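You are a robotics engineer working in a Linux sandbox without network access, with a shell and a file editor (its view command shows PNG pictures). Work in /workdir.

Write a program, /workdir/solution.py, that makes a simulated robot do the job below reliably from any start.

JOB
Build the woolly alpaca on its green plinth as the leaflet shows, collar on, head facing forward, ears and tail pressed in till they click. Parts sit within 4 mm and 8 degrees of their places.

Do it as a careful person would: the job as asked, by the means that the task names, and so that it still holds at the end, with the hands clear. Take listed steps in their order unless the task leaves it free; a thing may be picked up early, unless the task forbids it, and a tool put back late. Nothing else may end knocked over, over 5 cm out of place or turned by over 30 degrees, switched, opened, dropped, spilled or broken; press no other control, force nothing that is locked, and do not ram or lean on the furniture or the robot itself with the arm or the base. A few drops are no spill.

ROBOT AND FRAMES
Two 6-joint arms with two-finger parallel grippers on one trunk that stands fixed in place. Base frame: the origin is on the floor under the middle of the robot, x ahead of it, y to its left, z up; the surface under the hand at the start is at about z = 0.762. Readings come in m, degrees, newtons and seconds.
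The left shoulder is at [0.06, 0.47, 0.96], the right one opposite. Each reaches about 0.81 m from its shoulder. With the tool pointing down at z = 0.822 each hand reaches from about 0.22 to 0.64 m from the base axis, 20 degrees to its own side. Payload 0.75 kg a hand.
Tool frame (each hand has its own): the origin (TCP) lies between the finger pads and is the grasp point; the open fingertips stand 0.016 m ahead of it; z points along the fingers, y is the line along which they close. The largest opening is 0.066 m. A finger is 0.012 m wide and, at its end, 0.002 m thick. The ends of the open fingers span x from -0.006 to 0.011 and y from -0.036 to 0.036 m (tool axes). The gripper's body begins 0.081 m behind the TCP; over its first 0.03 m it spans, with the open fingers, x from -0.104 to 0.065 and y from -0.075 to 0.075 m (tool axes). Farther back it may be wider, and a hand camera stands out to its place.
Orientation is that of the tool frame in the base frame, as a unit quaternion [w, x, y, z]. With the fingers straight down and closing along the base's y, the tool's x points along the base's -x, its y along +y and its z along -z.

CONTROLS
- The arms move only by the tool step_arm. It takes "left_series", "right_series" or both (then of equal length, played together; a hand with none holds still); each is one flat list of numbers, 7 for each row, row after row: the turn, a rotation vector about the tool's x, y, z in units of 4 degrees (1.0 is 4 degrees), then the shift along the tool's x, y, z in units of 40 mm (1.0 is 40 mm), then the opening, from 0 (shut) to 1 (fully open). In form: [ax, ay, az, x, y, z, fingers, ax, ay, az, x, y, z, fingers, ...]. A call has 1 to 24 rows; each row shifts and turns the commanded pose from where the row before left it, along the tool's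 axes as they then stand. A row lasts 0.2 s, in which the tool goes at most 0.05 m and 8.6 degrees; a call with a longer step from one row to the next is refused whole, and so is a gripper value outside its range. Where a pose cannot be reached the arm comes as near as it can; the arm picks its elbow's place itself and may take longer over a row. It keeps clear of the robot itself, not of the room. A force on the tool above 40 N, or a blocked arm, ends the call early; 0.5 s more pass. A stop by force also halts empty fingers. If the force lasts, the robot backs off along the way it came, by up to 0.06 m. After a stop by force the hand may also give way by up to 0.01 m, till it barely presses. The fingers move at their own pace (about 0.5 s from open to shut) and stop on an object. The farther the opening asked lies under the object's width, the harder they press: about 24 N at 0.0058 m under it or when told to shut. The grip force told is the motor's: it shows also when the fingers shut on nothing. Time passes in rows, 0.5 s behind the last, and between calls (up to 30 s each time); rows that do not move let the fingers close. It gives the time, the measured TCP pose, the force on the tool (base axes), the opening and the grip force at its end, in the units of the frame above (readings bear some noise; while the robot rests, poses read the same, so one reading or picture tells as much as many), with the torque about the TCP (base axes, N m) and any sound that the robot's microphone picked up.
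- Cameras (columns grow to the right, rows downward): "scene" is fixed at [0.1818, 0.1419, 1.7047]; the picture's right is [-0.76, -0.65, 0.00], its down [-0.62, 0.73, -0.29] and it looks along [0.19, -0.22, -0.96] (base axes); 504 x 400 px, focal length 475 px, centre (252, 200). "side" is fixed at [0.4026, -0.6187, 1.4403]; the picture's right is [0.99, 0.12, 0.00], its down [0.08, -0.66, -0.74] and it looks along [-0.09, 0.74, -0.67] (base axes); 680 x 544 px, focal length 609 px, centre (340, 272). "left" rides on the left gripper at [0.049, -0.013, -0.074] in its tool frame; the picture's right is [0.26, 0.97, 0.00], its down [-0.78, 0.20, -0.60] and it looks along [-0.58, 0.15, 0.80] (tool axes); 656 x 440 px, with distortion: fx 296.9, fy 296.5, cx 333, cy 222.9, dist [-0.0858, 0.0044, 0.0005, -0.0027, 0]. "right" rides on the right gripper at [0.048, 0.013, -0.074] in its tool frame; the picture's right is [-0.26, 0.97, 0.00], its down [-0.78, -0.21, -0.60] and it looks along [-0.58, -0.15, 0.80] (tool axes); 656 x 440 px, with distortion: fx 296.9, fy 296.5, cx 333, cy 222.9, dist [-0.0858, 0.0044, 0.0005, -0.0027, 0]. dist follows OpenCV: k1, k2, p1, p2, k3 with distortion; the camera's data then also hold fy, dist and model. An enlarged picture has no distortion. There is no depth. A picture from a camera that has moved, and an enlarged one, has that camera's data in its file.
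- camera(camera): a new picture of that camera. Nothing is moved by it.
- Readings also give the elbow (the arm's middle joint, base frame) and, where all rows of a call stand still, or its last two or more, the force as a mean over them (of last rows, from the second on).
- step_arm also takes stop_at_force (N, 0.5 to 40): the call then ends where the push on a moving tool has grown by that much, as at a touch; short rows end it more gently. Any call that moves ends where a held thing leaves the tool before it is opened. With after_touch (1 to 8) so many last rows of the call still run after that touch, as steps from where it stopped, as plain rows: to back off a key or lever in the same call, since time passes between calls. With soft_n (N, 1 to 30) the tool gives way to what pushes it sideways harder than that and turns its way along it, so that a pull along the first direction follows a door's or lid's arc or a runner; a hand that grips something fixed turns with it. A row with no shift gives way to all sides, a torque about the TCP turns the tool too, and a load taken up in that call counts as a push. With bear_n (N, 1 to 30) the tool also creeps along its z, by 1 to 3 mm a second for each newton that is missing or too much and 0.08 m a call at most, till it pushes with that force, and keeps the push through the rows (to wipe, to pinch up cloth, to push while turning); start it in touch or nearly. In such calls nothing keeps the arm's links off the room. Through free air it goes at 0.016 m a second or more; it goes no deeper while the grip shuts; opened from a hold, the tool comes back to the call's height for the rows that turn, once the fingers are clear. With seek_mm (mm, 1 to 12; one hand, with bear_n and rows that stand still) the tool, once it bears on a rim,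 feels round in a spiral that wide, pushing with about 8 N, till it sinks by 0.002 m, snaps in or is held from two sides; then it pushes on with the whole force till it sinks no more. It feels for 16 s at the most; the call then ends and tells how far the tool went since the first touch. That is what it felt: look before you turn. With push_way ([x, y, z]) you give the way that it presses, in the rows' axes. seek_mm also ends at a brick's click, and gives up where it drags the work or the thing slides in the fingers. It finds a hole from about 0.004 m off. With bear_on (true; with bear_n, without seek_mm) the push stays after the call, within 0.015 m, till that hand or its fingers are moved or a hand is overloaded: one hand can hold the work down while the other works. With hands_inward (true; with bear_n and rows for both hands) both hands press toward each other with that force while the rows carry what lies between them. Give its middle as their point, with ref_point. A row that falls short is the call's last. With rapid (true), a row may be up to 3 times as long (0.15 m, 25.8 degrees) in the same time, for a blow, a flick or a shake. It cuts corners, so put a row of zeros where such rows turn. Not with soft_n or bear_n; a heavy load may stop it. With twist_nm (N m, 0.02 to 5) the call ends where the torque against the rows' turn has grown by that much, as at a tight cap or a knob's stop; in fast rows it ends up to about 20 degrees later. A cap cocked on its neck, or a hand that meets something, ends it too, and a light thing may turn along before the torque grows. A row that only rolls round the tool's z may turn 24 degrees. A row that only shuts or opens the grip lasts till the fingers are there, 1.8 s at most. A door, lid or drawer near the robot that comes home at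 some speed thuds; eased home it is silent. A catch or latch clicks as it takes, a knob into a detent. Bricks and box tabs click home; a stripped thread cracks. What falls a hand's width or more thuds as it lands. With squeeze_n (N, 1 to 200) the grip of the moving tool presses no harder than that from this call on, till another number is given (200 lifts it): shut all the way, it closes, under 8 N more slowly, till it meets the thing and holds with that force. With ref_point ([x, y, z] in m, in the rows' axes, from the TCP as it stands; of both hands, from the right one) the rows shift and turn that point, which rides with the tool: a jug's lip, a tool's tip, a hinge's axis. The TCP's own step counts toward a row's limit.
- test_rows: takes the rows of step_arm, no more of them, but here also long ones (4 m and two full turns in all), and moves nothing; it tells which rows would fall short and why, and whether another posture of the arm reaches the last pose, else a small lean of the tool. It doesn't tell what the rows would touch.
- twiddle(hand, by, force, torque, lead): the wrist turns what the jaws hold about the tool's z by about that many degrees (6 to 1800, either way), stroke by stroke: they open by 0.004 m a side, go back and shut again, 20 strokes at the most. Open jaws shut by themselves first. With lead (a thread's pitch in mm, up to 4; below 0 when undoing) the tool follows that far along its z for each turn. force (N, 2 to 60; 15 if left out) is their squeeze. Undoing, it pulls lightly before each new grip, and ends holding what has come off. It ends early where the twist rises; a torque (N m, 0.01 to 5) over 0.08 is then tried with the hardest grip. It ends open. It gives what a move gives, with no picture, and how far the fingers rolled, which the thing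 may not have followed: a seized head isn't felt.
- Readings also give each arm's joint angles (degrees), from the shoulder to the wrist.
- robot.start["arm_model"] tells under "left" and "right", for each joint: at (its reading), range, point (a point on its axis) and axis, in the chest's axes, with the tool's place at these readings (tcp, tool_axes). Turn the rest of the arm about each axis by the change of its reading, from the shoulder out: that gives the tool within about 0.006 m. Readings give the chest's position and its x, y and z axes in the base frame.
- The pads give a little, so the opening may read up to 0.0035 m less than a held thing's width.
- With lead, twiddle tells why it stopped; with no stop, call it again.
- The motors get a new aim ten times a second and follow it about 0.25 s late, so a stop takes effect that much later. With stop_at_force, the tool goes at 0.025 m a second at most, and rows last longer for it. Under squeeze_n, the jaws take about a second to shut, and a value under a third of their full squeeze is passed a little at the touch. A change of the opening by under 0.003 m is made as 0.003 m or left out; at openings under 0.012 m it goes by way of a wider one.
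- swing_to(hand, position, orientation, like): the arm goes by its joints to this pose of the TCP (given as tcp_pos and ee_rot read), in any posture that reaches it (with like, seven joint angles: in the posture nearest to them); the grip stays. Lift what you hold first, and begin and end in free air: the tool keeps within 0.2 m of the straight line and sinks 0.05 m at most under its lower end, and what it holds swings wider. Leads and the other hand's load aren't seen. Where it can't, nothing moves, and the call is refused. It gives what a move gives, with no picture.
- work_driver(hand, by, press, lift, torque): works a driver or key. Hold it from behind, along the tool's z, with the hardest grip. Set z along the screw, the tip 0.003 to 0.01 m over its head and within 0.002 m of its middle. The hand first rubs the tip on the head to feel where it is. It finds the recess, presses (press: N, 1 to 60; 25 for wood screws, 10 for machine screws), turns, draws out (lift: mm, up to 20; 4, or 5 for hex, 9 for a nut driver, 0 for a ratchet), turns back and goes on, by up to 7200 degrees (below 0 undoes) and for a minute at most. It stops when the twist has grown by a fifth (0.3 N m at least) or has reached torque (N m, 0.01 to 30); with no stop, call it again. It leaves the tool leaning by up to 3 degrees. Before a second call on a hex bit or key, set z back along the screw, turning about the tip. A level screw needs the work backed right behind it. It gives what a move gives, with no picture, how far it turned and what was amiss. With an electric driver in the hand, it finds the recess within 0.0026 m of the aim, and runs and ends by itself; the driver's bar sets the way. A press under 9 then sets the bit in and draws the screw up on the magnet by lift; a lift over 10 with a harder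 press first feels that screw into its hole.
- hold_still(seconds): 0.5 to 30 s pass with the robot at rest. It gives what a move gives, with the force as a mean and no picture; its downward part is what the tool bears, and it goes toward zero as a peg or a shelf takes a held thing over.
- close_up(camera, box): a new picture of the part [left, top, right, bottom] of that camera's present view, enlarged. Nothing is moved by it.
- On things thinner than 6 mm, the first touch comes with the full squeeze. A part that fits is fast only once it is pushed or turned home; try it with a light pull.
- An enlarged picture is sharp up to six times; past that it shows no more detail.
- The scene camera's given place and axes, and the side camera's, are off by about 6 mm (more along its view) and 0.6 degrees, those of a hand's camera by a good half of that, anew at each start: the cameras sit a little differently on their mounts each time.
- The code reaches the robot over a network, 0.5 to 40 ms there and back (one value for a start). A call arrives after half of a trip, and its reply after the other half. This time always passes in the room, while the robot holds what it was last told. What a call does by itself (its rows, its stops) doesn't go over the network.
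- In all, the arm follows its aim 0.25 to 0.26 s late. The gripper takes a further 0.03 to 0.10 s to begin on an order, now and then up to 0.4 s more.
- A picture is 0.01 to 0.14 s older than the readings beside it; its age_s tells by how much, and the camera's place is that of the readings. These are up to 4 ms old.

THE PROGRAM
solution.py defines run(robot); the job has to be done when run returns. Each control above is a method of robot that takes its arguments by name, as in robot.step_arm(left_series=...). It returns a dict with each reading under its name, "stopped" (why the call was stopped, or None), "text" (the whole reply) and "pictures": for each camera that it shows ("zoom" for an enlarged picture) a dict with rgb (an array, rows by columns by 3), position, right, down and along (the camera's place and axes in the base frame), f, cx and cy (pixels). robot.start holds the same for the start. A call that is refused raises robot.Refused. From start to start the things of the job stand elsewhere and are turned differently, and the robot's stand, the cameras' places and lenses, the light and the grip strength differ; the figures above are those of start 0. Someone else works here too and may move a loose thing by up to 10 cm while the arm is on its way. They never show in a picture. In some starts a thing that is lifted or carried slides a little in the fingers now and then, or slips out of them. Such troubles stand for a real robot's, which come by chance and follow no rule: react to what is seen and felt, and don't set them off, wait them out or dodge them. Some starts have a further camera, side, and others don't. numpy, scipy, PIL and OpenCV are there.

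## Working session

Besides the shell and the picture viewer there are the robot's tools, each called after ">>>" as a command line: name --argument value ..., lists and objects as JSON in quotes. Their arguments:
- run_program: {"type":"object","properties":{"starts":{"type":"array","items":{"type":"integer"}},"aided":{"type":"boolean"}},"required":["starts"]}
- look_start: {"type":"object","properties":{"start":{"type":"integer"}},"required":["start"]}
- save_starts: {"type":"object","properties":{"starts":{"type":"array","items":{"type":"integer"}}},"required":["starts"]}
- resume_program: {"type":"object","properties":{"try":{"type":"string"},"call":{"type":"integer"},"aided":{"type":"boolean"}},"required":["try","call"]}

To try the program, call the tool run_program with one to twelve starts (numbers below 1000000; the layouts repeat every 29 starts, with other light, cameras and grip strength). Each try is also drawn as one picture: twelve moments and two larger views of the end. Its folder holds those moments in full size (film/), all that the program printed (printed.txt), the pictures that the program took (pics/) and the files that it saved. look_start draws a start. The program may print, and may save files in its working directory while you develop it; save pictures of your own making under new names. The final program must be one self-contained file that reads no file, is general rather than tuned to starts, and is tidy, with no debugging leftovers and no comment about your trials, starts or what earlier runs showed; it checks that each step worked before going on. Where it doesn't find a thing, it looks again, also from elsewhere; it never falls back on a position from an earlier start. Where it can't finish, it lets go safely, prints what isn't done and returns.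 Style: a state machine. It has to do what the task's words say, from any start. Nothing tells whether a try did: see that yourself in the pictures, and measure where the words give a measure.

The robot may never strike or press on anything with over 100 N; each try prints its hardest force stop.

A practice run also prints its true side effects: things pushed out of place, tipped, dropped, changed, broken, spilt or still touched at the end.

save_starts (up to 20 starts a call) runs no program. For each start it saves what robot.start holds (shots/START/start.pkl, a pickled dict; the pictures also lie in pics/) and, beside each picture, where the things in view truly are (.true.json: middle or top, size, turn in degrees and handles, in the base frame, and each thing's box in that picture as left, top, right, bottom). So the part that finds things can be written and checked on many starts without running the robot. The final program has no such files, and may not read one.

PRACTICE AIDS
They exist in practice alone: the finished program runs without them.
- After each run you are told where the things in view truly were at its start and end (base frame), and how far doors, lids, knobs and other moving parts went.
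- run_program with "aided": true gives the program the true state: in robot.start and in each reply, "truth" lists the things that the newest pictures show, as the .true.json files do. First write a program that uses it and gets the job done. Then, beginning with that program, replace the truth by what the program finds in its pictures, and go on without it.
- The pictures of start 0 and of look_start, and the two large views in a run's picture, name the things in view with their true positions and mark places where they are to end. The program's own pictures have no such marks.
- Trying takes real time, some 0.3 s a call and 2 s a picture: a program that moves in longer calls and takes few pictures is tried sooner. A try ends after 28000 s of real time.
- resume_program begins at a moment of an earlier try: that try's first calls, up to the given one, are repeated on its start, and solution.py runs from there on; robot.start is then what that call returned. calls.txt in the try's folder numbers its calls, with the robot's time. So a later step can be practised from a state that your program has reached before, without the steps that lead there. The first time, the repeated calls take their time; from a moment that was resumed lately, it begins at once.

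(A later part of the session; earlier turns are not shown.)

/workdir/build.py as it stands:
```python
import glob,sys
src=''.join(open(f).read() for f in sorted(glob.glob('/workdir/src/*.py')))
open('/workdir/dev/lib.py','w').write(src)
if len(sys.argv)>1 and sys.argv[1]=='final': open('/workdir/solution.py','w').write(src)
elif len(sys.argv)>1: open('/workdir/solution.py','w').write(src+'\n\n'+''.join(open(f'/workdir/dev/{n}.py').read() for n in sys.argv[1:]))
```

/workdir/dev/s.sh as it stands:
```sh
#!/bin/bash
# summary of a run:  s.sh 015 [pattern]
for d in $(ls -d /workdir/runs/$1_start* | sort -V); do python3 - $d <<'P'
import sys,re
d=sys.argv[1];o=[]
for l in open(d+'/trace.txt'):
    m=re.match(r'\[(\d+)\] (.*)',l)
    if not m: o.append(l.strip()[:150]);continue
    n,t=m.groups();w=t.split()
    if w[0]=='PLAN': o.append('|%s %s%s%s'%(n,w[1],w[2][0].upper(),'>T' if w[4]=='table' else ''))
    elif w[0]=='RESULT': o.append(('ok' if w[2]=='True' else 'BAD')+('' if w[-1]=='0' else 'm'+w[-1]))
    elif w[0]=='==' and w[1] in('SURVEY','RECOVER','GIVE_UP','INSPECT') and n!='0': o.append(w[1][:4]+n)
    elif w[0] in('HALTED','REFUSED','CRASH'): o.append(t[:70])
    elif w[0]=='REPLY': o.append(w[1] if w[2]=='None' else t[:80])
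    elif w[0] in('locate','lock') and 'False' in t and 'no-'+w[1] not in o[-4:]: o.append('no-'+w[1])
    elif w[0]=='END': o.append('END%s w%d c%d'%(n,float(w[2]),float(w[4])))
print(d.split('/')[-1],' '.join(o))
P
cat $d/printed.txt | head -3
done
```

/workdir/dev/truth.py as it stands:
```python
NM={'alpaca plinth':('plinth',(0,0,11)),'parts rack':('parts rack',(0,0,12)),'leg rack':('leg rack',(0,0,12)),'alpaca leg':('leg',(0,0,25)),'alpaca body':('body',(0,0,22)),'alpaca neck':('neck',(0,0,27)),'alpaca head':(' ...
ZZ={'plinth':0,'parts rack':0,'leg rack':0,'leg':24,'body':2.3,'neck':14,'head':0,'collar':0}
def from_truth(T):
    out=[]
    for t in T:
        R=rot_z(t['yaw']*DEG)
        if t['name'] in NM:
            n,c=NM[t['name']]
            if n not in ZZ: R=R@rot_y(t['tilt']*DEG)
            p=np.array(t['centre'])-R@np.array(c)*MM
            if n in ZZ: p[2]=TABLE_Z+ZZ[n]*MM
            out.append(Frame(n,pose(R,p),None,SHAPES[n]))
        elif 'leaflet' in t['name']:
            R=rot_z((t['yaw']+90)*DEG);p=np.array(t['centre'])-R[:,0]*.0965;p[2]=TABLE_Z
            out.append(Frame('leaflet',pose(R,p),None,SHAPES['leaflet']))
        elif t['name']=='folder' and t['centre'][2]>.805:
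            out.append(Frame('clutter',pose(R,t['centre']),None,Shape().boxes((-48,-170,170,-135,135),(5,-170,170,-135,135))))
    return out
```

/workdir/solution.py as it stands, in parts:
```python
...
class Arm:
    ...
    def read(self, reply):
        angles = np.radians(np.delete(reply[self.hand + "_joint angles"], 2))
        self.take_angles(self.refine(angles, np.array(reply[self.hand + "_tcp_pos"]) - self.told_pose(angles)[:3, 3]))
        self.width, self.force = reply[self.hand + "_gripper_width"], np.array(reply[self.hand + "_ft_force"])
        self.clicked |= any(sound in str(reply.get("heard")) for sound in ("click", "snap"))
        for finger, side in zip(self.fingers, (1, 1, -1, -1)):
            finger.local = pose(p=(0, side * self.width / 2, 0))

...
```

```bash
cd /workdir && python3 build.py tools && python3 -c "import ast;ast.parse(open('solution.py').read())" && cat dev/tools.py && cat dev/rs.py dev/sh.py && df -h /workdir | tail -1 && du -sh runs
```

```text
import pickle,time,os,copyreg,json,traceback,resource
np.set_printoptions(precision=2,suppress=True,linewidth=200)
U=np.repeat([MM,DEG],3)
class Log:
    def __init__(s,robot): s.r=robot;s.start=robot.start;s.Refused=robot.Refused;s.n=0;s.L=[];s.f=open('trace.txt','w');s.clock=0;s.truth=[]
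    def __getattr__(s,n):
        def f(**k):
            try: r=getattr(s.r,n)(**k)
            except s.Refused as e: note('REFUSED',n,e);raise
            s.n+=1;s.clock=r.get('clock',s.clock)
            for p in r.get('pictures',{}).values(): p['call']=s.n
            s.L.append((n,k,{a:b for a,b in r.items() if a not in('pictures','text')}))
            if r.get('heard') or r.get('stopped'): note('REPLY',r.get('heard'),r.get('stopped'))
            s.truth=r.get('truth',[]) or s.truth
            return r
        return f
LOG=None
def note(*a):
    print('[%d]'%LOG.n,*[('%.2f'%x if isinstance(x,float) else x) for x in a],file=LOG.f,flush=True)
def draw(shot,things,blockers):
    im=shot.rgb[:,:,::-1].copy();S=Solids(blockers)
    for t in things:
        if not len(t.shape.edges): continue
        s=edge_samples(shot,t,S,6,150)
        if not len(s.points): continue
        for a,c in zip(shot.project(apply(t.world,s.points))[0],s.cues): cv2.circle(im,tuple(int(x*16) for x in a),12,[(255,255,0),(255,0,255),(0,255,255)][c],-1,cv2.LINE_AA,4)
    return im
def snapshot(w,shots,targets):
    frames=list(dict.fromkeys([f for t in w.kit+w.blockers()+list(w.belief.slots) for f in t.chain()]));ix={f:i for i,f in enumerate(frames)}
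    return dict(frames=[(f.name,ix.get(f.parent),f.local,getattr(f,'reading',None),getattr(f,'errors',None),w.belief.slots.get(f)) for f in frames],cov=w.belief.covariance.copy(),
      shots=[(s.lens,ix[s.camera],cv2.imencode('.jpg',s.rgb[:,:,::-1],[1,97,cv2.IMWRITE_JPEG_SAMPLING_FACTOR,cv2.IMWRITE_JPEG_SAMPLING_FACTOR_444])[1]) for s in shots],targets=[ix[t] for t in targets],kit=[ix[t] for t in w.kit],lost=[ix[t] for t in w.lost],
      clutter=[t.shape.pieces[0].facets for t in w.clutter],arms=[dict(tool=ix[a.tool],camera=ix[a.camera],linkage=ix[a.linkage],shoulder=ix[a.shoulder],width=a.width,held=ix.get(a.held)) for a in w.arms],overhead=ix[w.overhead],truth=LOG.truth)
def hook(cls,name):
    def deco(f):
        g=getattr(cls,name);setattr(cls,name,lambda *a,**k: f(g,*a,**k))
    return deco
@hook(Workplace,'study')
def _(g,self,shots,targets=()):
    os.makedirs('ov',exist_ok=True);n=shots[0].lens['call'];f='ov/%04d.pkl'%n
    if not os.path.exists(f): pickle.dump(snapshot(self,shots,targets),open(f,'wb'))
    before={t:t.world for t in targets};t0=time.process_time();sc=g(self,shots,targets)
    note('study',[s.lens['call'] for s in shots],' '.join('%s%s=%.2f'%('*'*(t in targets),t.name,v) for t,v in sc.items() if t in targets or v<.55),*[(twist_between(before[t],t.world)/U).round(1) for t in targets[-2:]],'%.1fs'%(time.process_time()-t0))
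    for s in shots: cv2.imwrite('ov/%04d.jpg'%s.lens['call'],draw(s,self.things,self.blockers()),[1,85])
    return sc
@hook(Workplace,'locate')
def _(g,self,shot,thing,rests):
    r=g(self,shot,thing,rests);note('locate',thing.name,len(rests),float(r),thing not in self.lost,(apply(thing.world,hub(thing))/MM).round(),'tilt %.0f'%(angle_between(thing.world[:3,2],UP)/DEG));return r
@hook(Workplace,'lock_on')
def _(g,self,arm,shot,things):
    os.makedirs('ov',exist_ok=True);n=shot.lens['call'];pickle.dump(snapshot(self,[shot],[]),open('ov/%04d.pkl'%n,'wb'))
    r=g(self,arm,shot,things);note('lock',r,np.degrees(arm.linkage.errors).round(1));return r
@hook(Workplace,'locate_in_socket')
def _(g,self,shot,part): g(self,shot,part);note('socket',part.name,part not in self.lost)
@hook(Arm,'settle')
def _(g,self,goal,point,tolerance,*a,**k):
    n=LOG.n;m=self.miss(goal,point);r=g(self,goal,point,tolerance,*a,**k);note('settle',r,LOG.n-n,(m/U).round(1)[:3],'->',(self.miss(goal,point)/U).round(1));return r
@hook(Arm,'nudge')
def _(g,self,goal,point,push=None):
    m=self.miss(goal,point);b=self.angles;c=self.drive.command;tr=self.drive.trim;g(self,goal,point,push);NUD.append((LOG.n,self.hand,push,b,c,tr,STEP[0],self.angles,self.force))
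    note('  n',push,(m/U).round(1)[:3],'->',(self.miss(goal,point)/U).round(1),'F',self.force.round(),*(['h %.1f'%(JOB.height()/MM)] if JOB.holding else []))
NUD=[];STEP=[0]
@hook(Drive,'best_step')
def _(g,*a): STEP[0]=g(*a);return STEP[0]
@hook(Arm,'grip')
def _(g,self,o): g(self,o);note('grip',o/MM,self.width/MM)
@hook(Workplace,'travel')
def _(g,self,arm,goal):
    t=time.process_time();g(self,arm,goal);note('travel',arm.hand,np.degrees(goal).round(),'err',np.degrees(arm.angles-goal).round(1),'%.1fs'%(time.process_time()-t))
for _s in State:
    if _s is not State.DONE:
        @hook(Job,_s.name.lower())
        def _(g,self,_s=_s):
            global JOB
            JOB=self;t=time.process_time();note('==',_s.name)
            try: r=g(self)
            except Halted as e: note('HALTED',e);raise
            if r is State.REACH: note('PLAN',self.part.name,self.arm.hand,'to',self.setting.seat.name,(self.setting.seat.local[:3,3]/MM).round(),'tilt %.0f open %.0f w %.0f'%(math.copysign(math.acos(-self.grasp.hold.pose[2,2])/DEG,-self.grasp.hold.pose[2,0]),self.grasp.opening/MM,self.grasp.hold.width),'%.1fs'%(time.process_time()-t))
            if _s is State.CHECK and self.setting.seat.base is not TABLE: o,a=offset_from(self.setting.seat,self.part);note('RESULT',self.part.name,self.part in self.seated,(o/MM).round(1),a/DEG,'click',self.arm.clicked,'misses',self.misses)
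            return r
def run(robot):
    global LOG
    LOG=Log(robot);t=time.time()
    try: Job(LOG).run()
    except Exception: note('CRASH',traceback.format_exc());raise
    finally: pickle.dump(NUD,open('nud.pkl','wb'));pickle.dump(LOG.L,open('log.pkl','wb'));note('END wall',time.time()-t,'cpu',time.process_time(),'clock',LOG.clock,'MB',resource.getrusage(0).ru_maxrss//1000)
exec(open('/workdir/dev/meas.py').read());exec(open('/workdir/dev/truth.py').read());import time
U=np.repeat([MM,DEG],3)
class R0:
    Refused=Exception
    def __init__(s,n): s.start=pickle.load(open(f'/workdir/shots/{n%29}/start.pkl','rb'))
def restore(run,start,n):
    d=pickle.load(open(f'/workdir/runs/{run:03d}_start{start}/ov/{n:04d}.pkl','rb'));job=Job(R0(start));w=job.place
    F={}
    for i,t in zip(d['kit'],w.kit): F[i]=t
    for a,arm in zip(d['arms'],w.arms):
        for k in ('tool','camera','linkage','shoulder'): F[a[k]]=getattr(arm,k)
    F[d['overhead']]=w.overhead
    w.belief.slots={};w.belief.covariance=d['cov'].copy()
    for i,(name,par,local,reading,errors,slot) in enumerate(d['frames']):
        if i not in F: continue
        f=F[i];f.local=local;f.parent=F.get(par) if par is not None else None
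        if reading is not None: f.reading,f.errors=reading,errors
        if slot is not None: w.belief.slots[f]=slot
    for a,arm in zip(d['arms'],w.arms):
        arm.set_angles(arm.angles);arm.width=arm.opening=a['width'];arm.held=F.get(a['held'])
        for finger,side in zip(arm.fingers,(1,1,-1,-1)): finger.local=pose(p=(0,side*arm.width/2,0))
    w.lost={F[i] for i in d['lost']};w.calibrated=set(w.arms)
    for c in d['clutter']:
        s=Shape();s.pieces.append(convex_piece(c.reshape(-1,3)));w.clutter.append(Frame('clutter',shape=s))
    shots=[Shot(dict(l,rgb=cv2.imdecode(j,1)[:,:,::-1]),F[c]) for l,c,j in d['shots']]
    for t in w.kit:
        if t.parent is not None and t.parent.name not in('tool','leg rack'):
            name,base,holes=[s for s in STEPS if s[0]==t.name][0]
            job.seated[t]=min(seats_on(name,t.parent,holes),key=lambda s:norm((s.local-t.local).ravel()*np.tile([1,1,1,100],4)))
    job.truth=d['truth']
    return job,w,shots,[F[i] for i in d['targets']]
def ov(w,shot,sc=1,crop=False): return overlay(shot,[t for t in w.things if len(t.shape.edges)],w.blockers(),sc,crop)
def snaps(run,start): return [int(f[-8:-4]) for f in sorted(glob.glob(f'/workdir/runs/{run:03d}_start{start}/ov/*.pkl'))]
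import sys,glob,cv2,numpy as np,os
def sheet(ims,cols,w=500,h=400,out='/workdir/m.png',labels=None):
    T=[]
    for k,i in enumerate(ims):
        s=min(w/i.shape[1],h/i.shape[0]);i=cv2.resize(i,None,fx=s,fy=s,interpolation=cv2.INTER_AREA if s<1 else cv2.INTER_CUBIC)[:h,:w]
        t=np.zeros((h,w,3),np.uint8);t[:i.shape[0],:i.shape[1]]=i
        if labels: cv2.putText(t,str(labels[k]),(3,13),0,0.5,(0,255,255),1,cv2.LINE_AA)
        T.append(t)
    while len(T)%cols:T.append(T[0]*0)
    cv2.imwrite(out,np.vstack([np.hstack(T[r:r+cols]) for r in range(0,len(T),cols)]))
# usage: sh.py 014_start4:375,376 014_start19:...
ims=[];L=[]
if os.path.exists("/workdir/m.png"): os.remove("/workdir/m.png")
for a in sys.argv[1:]:
    d,ns=a.split(':');r,s=d.split('_')
    for n in ns.split(','):
        ims.append(cv2.imread(f'/workdir/runs/{int(r):03d}_start{s}/ov/{int(n):04d}.jpg'));L.append(s+':'+n)
c=1 if len(ims)==1 else 2 if len(ims)<=4 else 3
w={1:1100,2:656,3:500}[c]
sheet(ims,c,w,int(w*.68),labels=L)
/dev/vda        252G  3.4G   78G   5% /
1.8G	runs
```

>>> run_program --starts '[0,1,2,5,6,7,8,9]' --aided true

```text
start 0: the program ran to its end; ended at 722 s after 658 calls; force stops 0; side effects: none; picture: runs/016_start0/film.png
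truly, at the start (base frame, m): alpaca plinth middle [0.477, -0.003, 0.773], turned 60.0 degrees; alpaca leg middle [0.386, 0.215, 0.811], turned -77.0 degrees; alpaca leg middle [0.439, 0.226, 0.811], turned -77.0 degrees; alpaca leg middle [0.397, 0.168, 0.811], turned -77.0 degrees; alpaca leg middle [0.449, 0.179, 0.811], turned -77.0 degrees; alpaca body middle [0.285, 0.059, 0.786], turned -97.0 degrees; alpaca neck middle [0.358, -0.072, 0.803], turned -38.0 degrees; beaded collar middle [0.285, -0.128, 0.767], turned -108.0 degrees; alpaca head middle [0.358, 0.003, 0.778], turned -96.0 degrees; alpaca ear middle [0.296, -0.168, 0.768], turned 88.0 degrees; alpaca ear middle [0.249, -0.227, 0.768], turned -142.0 degrees; pompom tail middle [0.47, -0.128, 0.771], turned 178.0 degrees; leg rack middle [0.418, 0.197, 0.774], turned -77.0 degrees; parts rack middle [0.423, -0.18, 0.774], turned -97.0 degrees; woolly alpaca leaflet middle [0.713, 0.028, 0.895], turned -82.0 degrees; folder middle [0.345, 0.479, 0.81], turned -88.0 degrees
truly, at the end (base frame, m): alpaca plinth middle [0.478, -0.003, 0.773], turned 61.0 degrees; alpaca leg middle [0.486, 0.038, 0.809], turned 136.0 degrees; alpaca leg middle [0.447, -0.032, 0.809], turned 140.0 degrees; alpaca leg middle [0.469, -0.044, 0.809], turned 138.0 degrees; alpaca leg middle [0.509, 0.025, 0.809], turned 167.0 degrees; alpaca body middle [0.478, -0.003, 0.86], turned -120.0 degrees; alpaca neck middle [0.458, -0.038, 0.91], turned -30.0 degrees; beaded collar middle [0.458, -0.038, 0.887], turned 27.0 degrees; alpaca head middle [0.452, -0.048, 0.954], turned -121.0 degrees; alpaca ear middle [0.468, -0.04, 0.98], turned 62.0 degrees; alpaca ear middle [0.451, -0.031, 0.98], turned -179.0 degrees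; pompom tail middle [0.5, 0.037, 0.89], turned -133.0 degrees; folder middle [0.345, 0.479, 0.81], turned -88.0 degrees; folder middle [0.345, 0.483, 0.8], turned -93.0 degrees; folder middle [0.345, 0.501, 0.79], turned -85.0 degrees; folder middle [0.345, 0.491, 0.778], turned -92.0 degrees

start 1: the program ran to its end; ended at 598 s after 571 calls; force stops 0; side effects: none; picture: runs/016_start1/film.png
truly, at the start (base frame, m): alpaca plinth middle [0.435, 0.07, 0.773], turned 139.0 degrees; alpaca leg middle [0.415, 0.256, 0.811], turned -101.0 degrees; alpaca leg middle [0.468, 0.246, 0.811], turned -101.0 degrees; alpaca leg middle [0.406, 0.209, 0.811], turned -101.0 degrees; alpaca leg middle [0.459, 0.199, 0.811], turned -101.0 degrees; alpaca body middle [0.299, 0.234, 0.786], turned 58.0 degrees; alpaca neck middle [0.385, -0.084, 0.803], turned 153.0 degrees; beaded collar middle [0.264, 0.108, 0.767], turned 146.0 degrees; alpaca head middle [0.267, -0.013, 0.778], turned 31.0 degrees; alpaca ear middle [0.339, -0.086, 0.768], turned 11.0 degrees; alpaca ear middle [0.535, -0.154, 0.768], turned 81.0 degrees; pompom tail middle [0.377, -0.144, 0.771], turned -109.0 degrees; parts rack middle [0.446, -0.153, 0.774], turned -90.0 degrees; leg rack middle [0.437, 0.228, 0.774], turned -101.0 degrees; woolly alpaca leaflet middle [0.637, 0.098, 0.895], turned -89.0 degrees
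truly, at the end (base frame, m): alpaca plinth middle [0.433, 0.071, 0.773], turned 139.0 degrees; alpaca leg middle [0.394, 0.087, 0.809], turned -129.0 degrees; alpaca leg middle [0.472, 0.055, 0.809], turned 19.0 degrees; alpaca leg middle [0.411, 0.107, 0.809], turned -26.0 degrees; alpaca leg middle [0.455, 0.035, 0.809], turned 110.0 degrees; alpaca body middle [0.433, 0.071, 0.86], turned -41.0 degrees; alpaca neck middle [0.463, 0.045, 0.91], turned 139.0 degrees; beaded collar middle [0.463, 0.045, 0.887], turned -60.0 degrees; alpaca head middle [0.472, 0.037, 0.954], turned -41.0 degrees; alpaca ear middle [0.467, 0.054, 0.98], turned -140.0 degrees; alpaca ear middle [0.455, 0.039, 0.98], turned -133.0 degrees; pompom tail middle [0.398, 0.101, 0.89], turned 174.0 degrees; folder middle [0.345, 0.529, 0.81], turned -88.0 degrees; folder middle [0.345, 0.533, 0.8], turned -93.0 degrees; folder middle [0.345, 0.551, 0.79], turned -85.0 degrees; folder middle [0.345, 0.541, 0.778], turned -92.0 degrees

start 2: the program ran to its end; ended at 685 s after 805 calls; force stops 0; side effects: none; picture: runs/016_start2/film.png
truly, at the start (base frame, m): alpaca plinth middle [0.428, -0.023, 0.773], turned -94.0 degrees; alpaca leg middle [0.462, 0.182, 0.811], turned -94.0 degrees; alpaca leg middle [0.516, 0.178, 0.811], turned -94.0 degrees; alpaca leg middle [0.459, 0.134, 0.811], turned -94.0 degrees; alpaca leg middle [0.513, 0.13, 0.811], turned -94.0 degrees; alpaca body middle [0.286, 0.132, 0.786], turned 115.0 degrees; alpaca neck middle [0.272, -0.141, 0.803], turned 107.0 degrees; beaded collar middle [0.325, -0.087, 0.767], turned -176.0 degrees; alpaca head middle [0.536, -0.198, 0.778], turned -174.0 degrees; alpaca ear middle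 [0.479, -0.137, 0.768], turned -64.0 degrees; alpaca ear middle [0.54, 0.029, 0.768], turned -18.0 degrees; pompom tail middle [0.322, -0.192, 0.771], turned 132.0 degrees; parts rack middle [0.415, -0.2, 0.774], turned -90.0 degrees; leg rack middle [0.488, 0.156, 0.774], turned -94.0 degrees; folder middle [0.345, 0.479, 0.81], turned -88.0 degrees; woolly alpaca leaflet middle [0.683, -0.006, 0.895], turned -91.0 degrees
truly, at the end (base frame, m): alpaca plinth middle [0.429, -0.023, 0.773], turned -93.0 degrees; alpaca leg middle [0.418, 0.018, 0.809], turned 149.0 degrees; alpaca leg middle [0.414, -0.062, 0.809], turned -105.0 degrees; alpaca leg middle [0.44, -0.064, 0.809], turned 143.0 degrees; alpaca leg middle [0.444, 0.016, 0.809], turned -107.0 degrees; alpaca body middle [0.429, -0.023, 0.86], turned 87.0 degrees; alpaca neck middle [0.431, 0.017, 0.91], turned -2.0 degrees; beaded collar middle [0.43, 0.017, 0.887], turned -163.0 degrees; alpaca head middle [0.431, 0.029, 0.954], turned 88.0 degrees; alpaca ear middle [0.44, 0.014, 0.98], turned -118.0 degrees; alpaca ear middle [0.54, 0.029, 0.768], turned -18.0 degrees; pompom tail middle [0.427, -0.069, 0.89], turned -141.0 degrees; folder middle [0.345, 0.479, 0.81], turned -88.0 degrees; folder middle [0.345, 0.483, 0.8], turned -93.0 degrees; folder middle [0.345, 0.501, 0.79], turned -85.0 degrees; folder middle [0.345, 0.491, 0.778], turned -92.0 degrees
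Not done: ear

start 5: the program ran to its end; ended at 695 s after 659 calls; force stops 0; side effects: none; picture: runs/016_start5/film.png
truly, at the start (base frame, m): alpaca plinth middle [0.474, -0.029, 0.773], turned 43.0 degrees; alpaca leg middle [0.374, 0.197, 0.811], turned -92.0 degrees; alpaca leg middle [0.428, 0.195, 0.811], turned -92.0 degrees; alpaca leg middle [0.372, 0.149, 0.811], turned -92.0 degrees; alpaca leg middle [0.426, 0.147, 0.811], turned -92.0 degrees; alpaca body middle [0.26, -0.07, 0.786], turned 93.0 degrees; alpaca neck middle [0.289, 0.024, 0.803], turned -89.0 degrees; beaded collar middle [0.356, -0.03, 0.767], turned -91.0 degrees; alpaca head middle [0.327, -0.106, 0.778], turned 103.0 degrees; alpaca ear middle [0.489, 0.15, 0.768], turned 66.0 degrees; alpaca ear middle [0.537, -0.159, 0.768], turned -174.0 degrees; pompom tail middle [0.359, -0.209, 0.771], turned -122.0 degrees; parts rack middle [0.43, -0.213, 0.774], turned -93.0 degrees; leg rack middle [0.4, 0.172, 0.774], turned -92.0 degrees; folder middle [0.345, 0.479, 0.81], turned -88.0 degrees; folder middle [0.345, 0.483, 0.8], turned -93.0 degrees
truly, at the end (base frame, m): alpaca plinth middle [0.475, -0.029, 0.773], turned 41.0 degrees; alpaca leg middle [0.436, -0.046, 0.809], turned 88.0 degrees; alpaca leg middle [0.453, -0.066, 0.809], turned 50.0 degrees; alpaca leg middle [0.513, -0.013, 0.809], turned -93.0 degrees; alpaca leg middle [0.496, 0.007, 0.809], turned 41.0 degrees; alpaca body middle [0.474, -0.029, 0.86], turned -139.0 degrees; alpaca neck middle [0.444, -0.056, 0.91], turned 41.0 degrees; beaded collar middle [0.444, -0.056, 0.887], turned -96.0 degrees; alpaca head middle [0.435, -0.063, 0.954], turned -139.0 degrees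; alpaca ear middle [0.453, -0.061, 0.98], turned 119.0 degrees; alpaca ear middle [0.44, -0.046, 0.98], turned -157.0 degrees; pompom tail middle [0.509, 0.001, 0.89], turned -107.0 degrees; folder middle [0.345, 0.479, 0.81], turned -88.0 degrees; folder middle [0.345, 0.483, 0.8], turned -93.0 degrees; folder middle [0.345, 0.501, 0.79], turned -85.0 degrees; folder middle [0.345, 0.491, 0.778], turned -92.0 degrees

start 6: the program ran to its end; ended at 599 s after 719 calls; force stops 0; side effects: none; picture: runs/016_start6/film.png
truly, at the start (base frame, m): alpaca plinth middle [0.479, -0.081, 0.773], turned 0.0 degrees; alpaca leg middle [0.405, 0.153, 0.811], turned -76.0 degrees; alpaca leg middle [0.457, 0.166, 0.811], turned -76.0 degrees; alpaca leg middle [0.417, 0.106, 0.811], turned -76.0 degrees; alpaca leg middle [0.469, 0.12, 0.811], turned -76.0 degrees; alpaca body middle [0.292, 0.071, 0.786], turned -84.0 degrees; alpaca neck middle [0.339, -0.158, 0.803], turned -156.0 degrees; beaded collar middle [0.566, -0.174, 0.767], turned 51.0 degrees; alpaca head middle [0.276, -0.233, 0.778], turned 79.0 degrees; alpaca ear middle [0.4, -0.207, 0.768], turned 12.0 degrees; alpaca ear middle [0.465, -0.252, 0.768], turned 59.0 degrees; pompom tail middle [0.527, 0.009, 0.771], turned -24.0 degrees; leg rack middle [0.437, 0.136, 0.774], turned -76.0 degrees; parts rack middle [0.398, -0.265, 0.774], turned -92.0 degrees; folder middle [0.345, 0.429, 0.81], turned -88.0 degrees; folder middle [0.345, 0.433, 0.8], turned -93.0 degrees
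truly, at the end (base frame, m): alpaca plinth middle [0.477, -0.079, 0.773], turned -1.0 degrees; alpaca leg middle [0.436, -0.091, 0.809], turned 38.0 degrees; alpaca leg middle [0.517, -0.067, 0.809], turned 14.0 degrees; alpaca leg middle [0.516, -0.093, 0.809], turned -74.0 degrees; alpaca leg middle [0.437, -0.065, 0.809], turned 4.0 degrees; alpaca body middle [0.476, -0.079, 0.86], turned 179.0 degrees; alpaca neck middle [0.436, -0.078, 0.91], turned 179.0 degrees; beaded collar middle [0.436, -0.078, 0.887], turned 20.0 degrees; alpaca head middle [0.424, -0.078, 0.954], turned 180.0 degrees; alpaca ear middle [0.4, -0.207, 0.768], turned 12.0 degrees; alpaca ear middle [0.439, -0.069, 0.98], turned -148.0 degrees; pompom tail middle [0.522, -0.08, 0.89], turned 134.0 degrees; folder middle [0.345, 0.429, 0.81], turned -88.0 degrees; folder middle [0.345, 0.433, 0.8], turned -93.0 degrees; folder middle [0.345, 0.451, 0.79], turned -85.0 degrees; folder middle [0.345, 0.441, 0.778], turned -92.0 degrees
Not done: ear

start 7: the program ran to its end; ended at 654 s after 613 calls; force stops 0; side effects: none; picture: runs/016_start7/film.png
truly, at the start (base frame, m): alpaca plinth middle [0.433, 0.013, 0.773], turned -91.0 degrees; alpaca leg middle [0.442, 0.235, 0.811], turned -120.0 degrees; alpaca leg middle [0.489, 0.208, 0.811], turned -120.0 degrees; alpaca leg middle [0.418, 0.193, 0.811], turned -120.0 degrees; alpaca leg middle [0.465, 0.166, 0.811], turned -120.0 degrees; alpaca body middle [0.281, 0.087, 0.786], turned -114.0 degrees; alpaca neck middle [0.508, -0.036, 0.803], turned -100.0 degrees; beaded collar middle [0.5, -0.115, 0.767], turned -9.0 degrees; alpaca head middle [0.345, -0.064, 0.778], turned 172.0 degrees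; alpaca ear middle [0.327, -0.146, 0.768], turned 45.0 degrees; alpaca ear middle [0.328, -0.239, 0.768], turned -143.0 degrees; pompom tail middle [0.345, -0.195, 0.776], turned -168.0 degrees; parts rack middle [0.415, -0.2, 0.774], turned -90.0 degrees; leg rack middle [0.454, 0.2, 0.774], turned -120.0 degrees; woolly alpaca leaflet middle [0.695, -0.044, 0.895], turned -77.0 degrees; folder middle [0.345, 0.479, 0.81], turned -88.0 degrees
truly, at the end (base frame, m): alpaca plinth middle [0.434, 0.012, 0.773], turned -90.0 degrees; alpaca leg middle [0.448, 0.052, 0.809], turned -13.0 degrees; alpaca leg middle [0.447, -0.028, 0.809], turned -30.0 degrees; alpaca leg middle [0.421, 0.053, 0.809], turned 12.0 degrees; alpaca leg middle [0.421, -0.028, 0.809], turned 2.0 degrees; alpaca body middle [0.434, 0.013, 0.86], turned 90.0 degrees; alpaca neck middle [0.434, 0.053, 0.91], turned 180.0 degrees; beaded collar middle [0.434, 0.053, 0.887], turned 6.0 degrees; alpaca head middle [0.434, 0.064, 0.954], turned 90.0 degrees; alpaca ear middle [0.425, 0.049, 0.98], turned -120.0 degrees; alpaca ear middle [0.444, 0.049, 0.98], turned -179.0 degrees; pompom tail middle [0.434, -0.033, 0.89], turned -116.0 degrees; folder middle [0.345, 0.479, 0.81], turned -88.0 degrees; folder middle [0.345, 0.483, 0.8], turned -93.0 degrees; folder middle [0.345, 0.501, 0.79], turned -85.0 degrees; folder middle [0.345, 0.491, 0.778], turned -92.0 degrees

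start 8: the program ran to its end; ended at 313 s after 302 calls; force stops 0; side effects: none; picture: runs/016_start8/film.png
truly, at the start (base frame, m): alpaca plinth middle [0.491, -0.076, 0.773], turned -87.0 degrees; alpaca leg middle [0.372, 0.163, 0.811], turned -96.0 degrees; alpaca leg middle [0.425, 0.158, 0.811], turned -96.0 degrees; alpaca leg middle [0.367, 0.115, 0.811], turned -96.0 degrees; alpaca leg middle [0.421, 0.11, 0.811], turned -96.0 degrees; alpaca body middle [0.358, -0.026, 0.786], turned -102.0 degrees; alpaca neck middle [0.413, -0.13, 0.803], turned -16.0 degrees; beaded collar middle [0.619, -0.221, 0.767], turned -90.0 degrees; alpaca head middle [0.596, -0.028, 0.778], turned -36.0 degrees; alpaca ear middle [0.547, -0.206, 0.768], turned -41.0 degrees; alpaca ear middle [0.307, -0.257, 0.768], turned -152.0 degrees; pompom tail middle [0.343, -0.274, 0.771], turned -92.0 degrees; leg rack middle [0.396, 0.136, 0.774], turned -96.0 degrees; parts rack middle [0.465, -0.25, 0.774], turned -90.0 degrees; folder middle [0.395, 0.429, 0.81], turned -88.0 degrees; folder middle [0.395, 0.433, 0.8], turned -93.0 degrees
truly, at the end (base frame, m): alpaca plinth middle [0.49, -0.076, 0.773], turned -88.0 degrees; alpaca leg middle [0.373, 0.163, 0.811], turned -95.0 degrees; alpaca leg middle [0.426, 0.159, 0.811], turned -95.0 degrees; alpaca leg middle [0.505, -0.116, 0.809], turned -132.0 degrees; alpaca leg middle [0.422, 0.11, 0.811], turned -95.0 degrees; alpaca body middle [0.358, -0.026, 0.786], turned -102.0 degrees; alpaca neck middle [0.413, -0.13, 0.803], turned -16.0 degrees; beaded collar middle [0.619, -0.221, 0.767], turned -90.0 degrees; alpaca head middle [0.596, -0.028, 0.778], turned -36.0 degrees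; alpaca ear middle [0.547, -0.206, 0.768], turned -41.0 degrees; alpaca ear middle [0.307, -0.257, 0.768], turned -152.0 degrees; pompom tail middle [0.343, -0.274, 0.771], turned -92.0 degrees; leg rack middle [0.397, 0.137, 0.774], turned -95.0 degrees; folder middle [0.395, 0.429, 0.81], turned -88.0 degrees; folder middle [0.395, 0.433, 0.8], turned -93.0 degrees; folder middle [0.395, 0.441, 0.778], turned -92.0 degrees
Not done: leg, body, tail, neck, collar, head, ear

start 9: the program ran to its end; ended at 597 s after 692 calls; force stops 0; side effects: none; picture: runs/016_start9/film.png
truly, at the start (base frame, m): alpaca plinth middle [0.401, -0.04, 0.773], turned 73.0 degrees; alpaca leg middle [0.438, 0.165, 0.811], turned -88.0 degrees; alpaca leg middle [0.492, 0.167, 0.811], turned -88.0 degrees; alpaca leg middle [0.441, 0.117, 0.811], turned -88.0 degrees; alpaca leg middle [0.494, 0.119, 0.811], turned -88.0 degrees; alpaca body middle [0.316, 0.148, 0.786], turned 136.0 degrees; alpaca neck middle [0.505, -0.1, 0.803], turned -166.0 degrees; beaded collar middle [0.257, -0.048, 0.767], turned -136.0 degrees; alpaca head middle [0.252, -0.186, 0.778], turned -113.0 degrees; alpaca ear middle [0.516, 0.058, 0.768], turned -46.0 degrees; alpaca ear middle [0.27, -0.042, 0.779], turned 98.0 degrees; pompom tail middle [0.497, -0.192, 0.771], turned -108.0 degrees; parts rack middle [0.466, -0.262, 0.774], turned -78.0 degrees; leg rack middle [0.466, 0.142, 0.774], turned -88.0 degrees; woolly alpaca leaflet middle [0.666, -0.08, 0.895], turned -84.0 degrees; folder middle [0.345, 0.429, 0.81], turned -88.0 degrees
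truly, at the end (base frame, m): alpaca plinth middle [0.402, -0.042, 0.773], turned 73.0 degrees; alpaca leg middle [0.401, 0.0, 0.809], turned 135.0 degrees; alpaca leg middle [0.378, -0.076, 0.809], turned -121.0 degrees; alpaca leg middle [0.402, -0.084, 0.809], turned 149.0 degrees; alpaca leg middle [0.426, -0.008, 0.809], turned -92.0 degrees; alpaca body middle [0.402, -0.042, 0.86], turned 73.0 degrees; alpaca neck middle [0.414, -0.004, 0.91], turned 163.0 degrees; beaded collar middle [0.413, -0.004, 0.887], turned 119.0 degrees; alpaca head middle [0.417, 0.007, 0.954], turned 73.0 degrees; alpaca ear middle [0.516, 0.058, 0.768], turned -46.0 degrees; alpaca ear middle [0.422, -0.01, 0.98], turned -177.0 degrees; pompom tail middle [0.388, -0.086, 0.89], turned -137.0 degrees; folder middle [0.345, 0.429, 0.81], turned -88.0 degrees; folder middle [0.345, 0.433, 0.8], turned -93.0 degrees; folder middle [0.345, 0.451, 0.79], turned -85.0 degrees; folder middle [0.345, 0.441, 0.778], turned -92.0 degrees
Not done: ear
```

```bash
cd /workdir && dev/s.sh 016
```

```text
016_start0 |41 legL ok |93 legL ok |136 legL ok |181 legL ok |220 bodyR ok |255 tailR>T RECO267 SURV270 |285 tailR>T |288 tailR>T RECO293 SURV296 |310 tailR snap okm1 |370 neckL ok |410 collarR ok |457 headL>T |483 headR ok |525 earR snap ok |580 earR snap ok INSP633 SURV637 INSP652 END658 w1026 c116
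016_start1 |41 legL ok |83 legL ok |127 legL ok |166 legL ok |210 bodyL ok |254 tailR>T |288 tailL snap ok |334 neckL ok |376 collarL ok |424 headL ok |459 earR snap ok |518 earR snap ok INSP565 END571 w873 c77
016_start2 |41 legL ok |78 legL ok |131 legL ok |171 legL ok |215 bodyL ok |254 tailR snap ok |302 neckR okm8 |470 collarL ok |513 headR>T |538 headR ok |581 earR snap ok SURV635 SURV651 SURV665 SURV679 SURV693 SURV707 SURV721 SURV735 SURV749 SURV763 SURV777 SURV791 GIVE805 END805 w1151 c165
Not done: ear
016_start5 no-False |44 legL ok |83 legR ok |136 legL ok |183 legL ok |233 bodyR ok |280 tailR>T |356 tailR snap ok |410 neckL ok |461 collarR ok |510 headR ok |551 earR snap ok |602 earL snap ok INSP653 END659 w1002 c88
016_start6 |42 legR RECO54 SURV60 |75 legR ok |110 legL ok |161 legL ok |210 legL ok |260 bodyR ok |302 tailL snap ok |354 neckL ok |400 collarR ok |453 headR ok |494 earR snap ok SURV549 SURV565 SURV579 SURV593 SURV607 SURV621 SURV635 SURV649 SURV663 SURV677 SURV691 SURV705 GIVE719 END719 w955 c139
Not done: ear
016_start7 |41 legL ok |86 legL ok |134 legL ok |177 legL ok |226 bodyL |229 bodyL ok |267 tailR |271 tailR snap ok |322 neckR ok |377 collarR ok |431 headL ok |470 earR |474 earR |480 earR |484 earR |487 earR snap ok |546 earR snap ok INSP607 END613 w981 c107
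016_start8 |41 legR ok |86 legR REFUSED step_arm row 1 steps farther than a row can; nothing moved RECO101 SURV105 REFUSED step_arm row 1 steps farther than a row can; nothing moved RECO106 SURV112 REFUSED step_arm row 1 steps farther than a row can; nothing moved RECO113 SURV117 REFUSED step_arm row 1 steps farther than a row can; nothing moved RECO118 SURV122 REFUSED step_arm row 1 steps farther than a row can; nothing moved RECO123 SURV127 REFUSED step_arm row 1 steps farther than a row can; nothing moved RECO128 SURV135 REFUSED step_arm row 1 steps farther than a row can; nothing moved RECO136 SURV140 REFUSED step_arm row 1 steps farther than a row can; nothing moved RECO141 SURV145 REFUSED step_arm row 1 steps farther than a row can; nothing moved RECO146 SURV150 REFUSED step_arm row 1 steps farther than a row can; nothing moved RECO151 SURV155 REFUSED step_arm row 1 steps farther than a row can; nothing moved RECO156 SURV161 REFUSED step_arm row 1 steps farther than a row can; nothing moved RECO162 SURV166 REFUSED step_arm row 1 steps farther than a row can; nothing moved RECO167 SURV171 REFUSED step_arm row 1 steps farther than a row can; nothing moved RECO172 SURV176 REFUSED step_arm row 1 steps farther than a row can; nothing moved RECO177 SURV181 REFUSED step_arm row 1 steps farther than a row can; nothing moved RECO182 SURV187 REFUSED step_arm row 1 steps farther than a row can; nothing moved RECO188 SURV193 REFUSED step_arm row 1 steps farther than a row can; nothing moved RECO194 SURV198 REFUSED step_arm row 1 steps farther than a row can; nothing moved RECO199 SURV205 REFUSED step_arm row 1 steps farther than a row can; nothing moved RECO206 SURV211 REFUSED step_arm row 1 steps farther than a row can; nothing moved RECO212 SURV217 REFUSED step_arm row 1 steps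 farther than a row can; nothing moved RECO218 SURV222 REFUSED step_arm row 1 steps farther than a row can; nothing moved RECO223 SURV227 REFUSED step_arm row 1 steps farther than a row can; nothing moved RECO228 SURV232 REFUSED step_arm row 1 steps farther than a row can; nothing moved RECO233 SURV239 REFUSED step_arm row 1 steps farther than a row can; nothing moved RECO240 SURV244 REFUSED step_arm row 1 steps farther than a row can; nothing moved RECO245 SURV249 REFUSED step_arm row 1 steps farther than a row can; nothing moved RECO250 SURV254 REFUSED step_arm row 1 steps farther than a row can; nothing moved RECO255 SURV261 REFUSED step_arm row 1 steps farther than a row can; nothing moved RECO262 SURV267 GIVE267 REFUSED step_arm row 1 steps farther than a row can; nothing moved END271 w425 c45
Not done: leg, body, tail, neck, collar, head, ear
016_start9 |43 legL ok |91 legL ok |135 legL ok |173 legL ok |223 bodyL ok |262 tailR snap okm1 |310 neckR ok |352 earR>T |356 earR>T |382 collarR ok |426 headR ok |466 earR snap ok SURV510 SURV527 SURV542 SURV557 SURV572 SURV587 SURV602 SURV617 SURV632 SURV647 SURV662 SURV677 GIVE692 END692 w1017 c167
Not done: ear
```

```bash
cd /workdir && awk -F'[][]' '$2>=84 && $2<=113' runs/016_start8/trace.txt | cut -c1-220; echo; grep -n "ear" runs/016_start2/trace.txt | cut -c1-200 | head -60
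```

```text
[84] == CHECK
[86] study [85, 86] *plinth=0.96 *leg=0.85 [-0.5 -0.6 -0.  -0.  -0.  -0.6] [-1.  -0.7 -0.5  0.1 -0.1 -0.1] 0.1s
[86] RESULT leg True [ 0.1  0.  -0.5] 0.18 click False misses 0
[86] == CHOOSE
[86] PLAN leg right to leg [-40.  13.  22.] tilt 30 open 36 w 14 1.9s
[86] == REACH
[87] travel right [58. 54. 44. -1. 49.  9.] err [ 0.   0.1 -0.4  0.   0.2 -0.2] 0.1s
[88] study [88] *leg rack=0.88 *leg=0.88 [ 0. -0. -0.  0.  0.  0.] [-0.   0.1 -0.2 -0.1  0.1 -0.1] 0.0s
[89]   n None [  0.3   0.2 -12. ] -> [ 0.3 -0.5  0.5  0.2 -0.2 -0. ] F [ 0. -0.  2.]
[90]   n None [  0.3  -0.5 -12. ] -> [-1.2  0.3  0.3  0.2 -0.   0.2] F [1. 1. 2.]
[91]   n None [-1.2  0.3 -8.4] -> [-0.3  0.4 -0.3  0.1 -0.3  0.2] F [-1.  1.  1.]
[91] settle True 3 [  0.3   0.2 -33.2] -> [-0.3  0.4 -0.3  0.1 -0.3  0.2]
[92] study [92] *leg rack=0.92 *leg=0.85 [ 0.1 -0.   0.   0.   0.   0. ] [ 0.2  0.1 -0.1  0.1 -0.2 -0. ] 0.0s
[93]   n None [-0.1  0.8 -6. ] -> [ 0.3  0.1  1.3 -0.1  0.  -0.5] F [0. 2. 0.]
[93] settle True 1 [-0.1  0.8 -6. ] -> [ 0.3  0.1  1.3 -0.1  0.  -0.5]
[94]   n 0 [ 0.3  0.1 -4. ] -> [ 0.2  0.2 -0.7  0.2 -0.1 -0.5] F [-4. -8. -0.]
[94] settle True 1 [ 0.3  0.1 -4.7] -> [ 0.2  0.2 -1.4  0.2 -0.1 -0.5]
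[94] == TAKE
[95] grip 0.00 12.20
[96]   n 0 [0. 0. 5.] -> [ 0.3  0.3  0.6  0.2 -0.1 -0.1] F [ 2.  2. -2.] h 5.9
[97]   n 0 [0.3 0.3 5. ] -> [-0.5 -0.6 -0.9 -0.1  0.1 -0. ] F [ 3.  3. -3.] h 11.7
[98]   n 0 [-0.5 -0.6  5. ] -> [-0.   0.3  0.3  0.   0.1  0. ] F [ 1.  2. -4.] h 16.5
[99]   n 0 [-0.   0.3  3. ] -> [-0.5  0.2  0.5  0.   0.1  0. ] F [ 2.  1. -2.] h 19.0
[101] study [101] *leg=0.88 [ 0.5  1.   0.1 -0.5  0.7 -0. ] 0.1s
[101] == CARRY
[101] REFUSED step_arm row 1 steps farther than a row can; nothing moved
[101] == RECOVER
[102] grip 0.00 12.20
[103]   n 0 [0. 0. 6.] -> [-1.  -1.1 -3.2 -0.2  0.1  0.1] F [-0.  1. -2.] h 54.3
[104]   n 0 [-1.  -1.1  2.8] -> [-0.4  0.1  0.5 -0.2  0.2  0. ] F [ 5.  8. -2.] h 56.6
[105] == SURVEY
[106] travel right [58. 54. 44. -1. 49.  9.] err [-0.1 -0.1  0.2  0.2 -0.2  0.1] 0.0s
[106] REFUSED step_arm row 1 steps farther than a row can; nothing moved
[106] == RECOVER
[107] grip 0.00 12.20
[108]   n 0 [0. 0. 6.] -> [-1.1 -1.  -3.7 -0.1  0.3  0. ] F [ 2.  4. -2.] h 53.7
[109]   n 0 [-1.1 -1.   2.3] -> [-0.3  0.3  2.6  0.1  0.2  0. ] F [ 1.  2. -2.] h 53.4
[110]   n 0 [-0.3  0.3  2.6] -> [-0.4  0.3  2.2  0.1  0.2  0. ] F [ 1.  3. -1.] h 53.8
[111]   n 0 [-0.4  0.3  2.2] -> [-1.  -0.7 -4.8 -0.2  0.2  0.1] F [-0. -0. -2.] h 60.8
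[112] == SURVEY
[113] travel right [58. 54. 44. -1. 49.  9.] err [-0.1  0.3 -0.2  0.1  0.2 -0.3] 0.0s
[113] REFUSED step_arm row 1 steps farther than a row can; nothing moved
[113] == RECOVER

12:[15] locate ear 3 0.82 True [542.  25. 768.] tilt 80
13:[15] locate ear 3 0.81 True [ 476. -144.  768.] tilt 91
14:[15] study [15] *plinth=0.92 *body=0.88 *leg rack=0.88 *parts rack=0.81 *head=0.89 *collar=0.86 *neck=0.82 *tail=0.84 *ear=0.74 *ear=0.76 [-0.3  0.1 -0.1 -0.1 -0.5  0.1] [-0.5  0.3  0.   0.1  0.  -
702:[581] PLAN ear right to ear [ -5. -10.  32.] tilt 82 open 21 w 12 2.4s
705:[584] study [584] *ear=0.77 [-0.  -0.4 -0.3 -1.  -0.5  0.8] 0.3s
711:[589] study [589] *ear=0.86 [ 0.1  0.2  0.  -0.1 -0.1  0.1] 0.0s
720:[596] study [596] *ear=0.88 [0.2 0.  0.6 0.2 0.  0. ] 0.0s
725:[600] study [599, 600] *ear=0.88 [-0.  0. -0. -0. -0.  0.] [-0.3 -0.1  0.3 -0.4  0.4  0. ] 0.1s
728:[603] study [602, 603] *ear=0.91 [-0.  0.  0. -0. -0.  0.] [-0.1  0.   0.  -0.1  0.  -0. ] 0.0s
765:[635] study [634, 635] *ear=0.94 [-0.6  0.1  0.   0.  -0.  -0.1] [-0.6 -0.   0.4  0.2  0.  -0.2] 0.1s
766:[635] RESULT ear True [-0.  0.  0.] 0.00 click True misses 0
769:[651] study [651] *plinth=0.97 *leg rack=0.80 *parts rack=0.80 *ear=0.73 [ 0.  -0.1  0.  -0.  -0.   0. ] [-0.  -0.1 -0.1 -0.1 -0.4  0.1] 0.7s
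772:[665] study [665] *plinth=0.97 *leg rack=0.88 *parts rack=0.80 collar=0.54 *ear=0.75 [-0. -0. -0.  0.  0.  0.] [-0.  -0.  -0.  -0.  -0.2 -0. ] 0.6s
775:[679] study [679] *plinth=0.97 *leg rack=0.89 *parts rack=0.81 *ear=0.74 [-0. -0. -0.  0.  0. -0.] [-0.  -0.   0.  -0.  -0.1 -0. ] 0.6s
778:[693] study [693] *plinth=0.97 *leg rack=0.89 *parts rack=0.81 *ear=0.72 [-0. -0. -0.  0.  0. -0.] [-0.  -0.   0.  -0.  -0.1  0. ] 0.4s
781:[707] study [707] *plinth=0.97 *leg rack=0.89 *parts rack=0.81 *ear=0.72 [-0. -0. -0.  0.  0. -0.] [-0.  -0.   0.  -0.  -0.1  0. ] 0.7s
784:[721] study [721] *plinth=0.97 *leg rack=0.89 *parts rack=0.81 *ear=0.74 [-0. -0. -0.  0.  0. -0.] [-0. -0.  0. -0. -0. -0.] 0.5s
787:[735] study [735] *plinth=0.97 *leg rack=0.88 *parts rack=0.81 *ear=0.74 [-0. -0. -0.  0.  0. -0.] [-0.  -0.   0.  -0.  -0.1  0. ] 0.5s
790:[749] study [749] *plinth=0.97 *leg rack=0.89 *parts rack=0.80 *ear=0.74 [-0. -0. -0.  0.  0. -0.] [-0. -0.  0.  0.  0. -0.] 0.5s
793:[763] study [763] *plinth=0.97 *leg rack=0.88 *parts rack=0.81 *ear=0.71 [ 0. -0. -0.  0.  0. -0.] [  0.   -1.7  -3.7  -2.6 -15.9  -1.5] 0.7s
796:[777] study [777] *plinth=0.97 *leg rack=0.88 *parts rack=0.80 *ear=0.71 [ 0. -0. -0.  0.  0. -0.] [ 0.  -0.  -0.2 -0.1 -0.5 -0. ] 0.6s
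799:[791] study [791] *plinth=0.97 *leg rack=0.89 *parts rack=0.80 *ear=0.73 [ 0. -0. -0.  0.  0. -0.] [-0.  -0.  -0.1 -0.1 -0.3  0.1] 0.4s
802:[805] study [805] *plinth=0.97 *leg rack=0.89 *parts rack=0.81 *ear=0.72 [ 0. -0. -0.  0.  0. -0.] [-0.  -0.  -0.1 -0.1 -0.2  0.1] 0.6s
```

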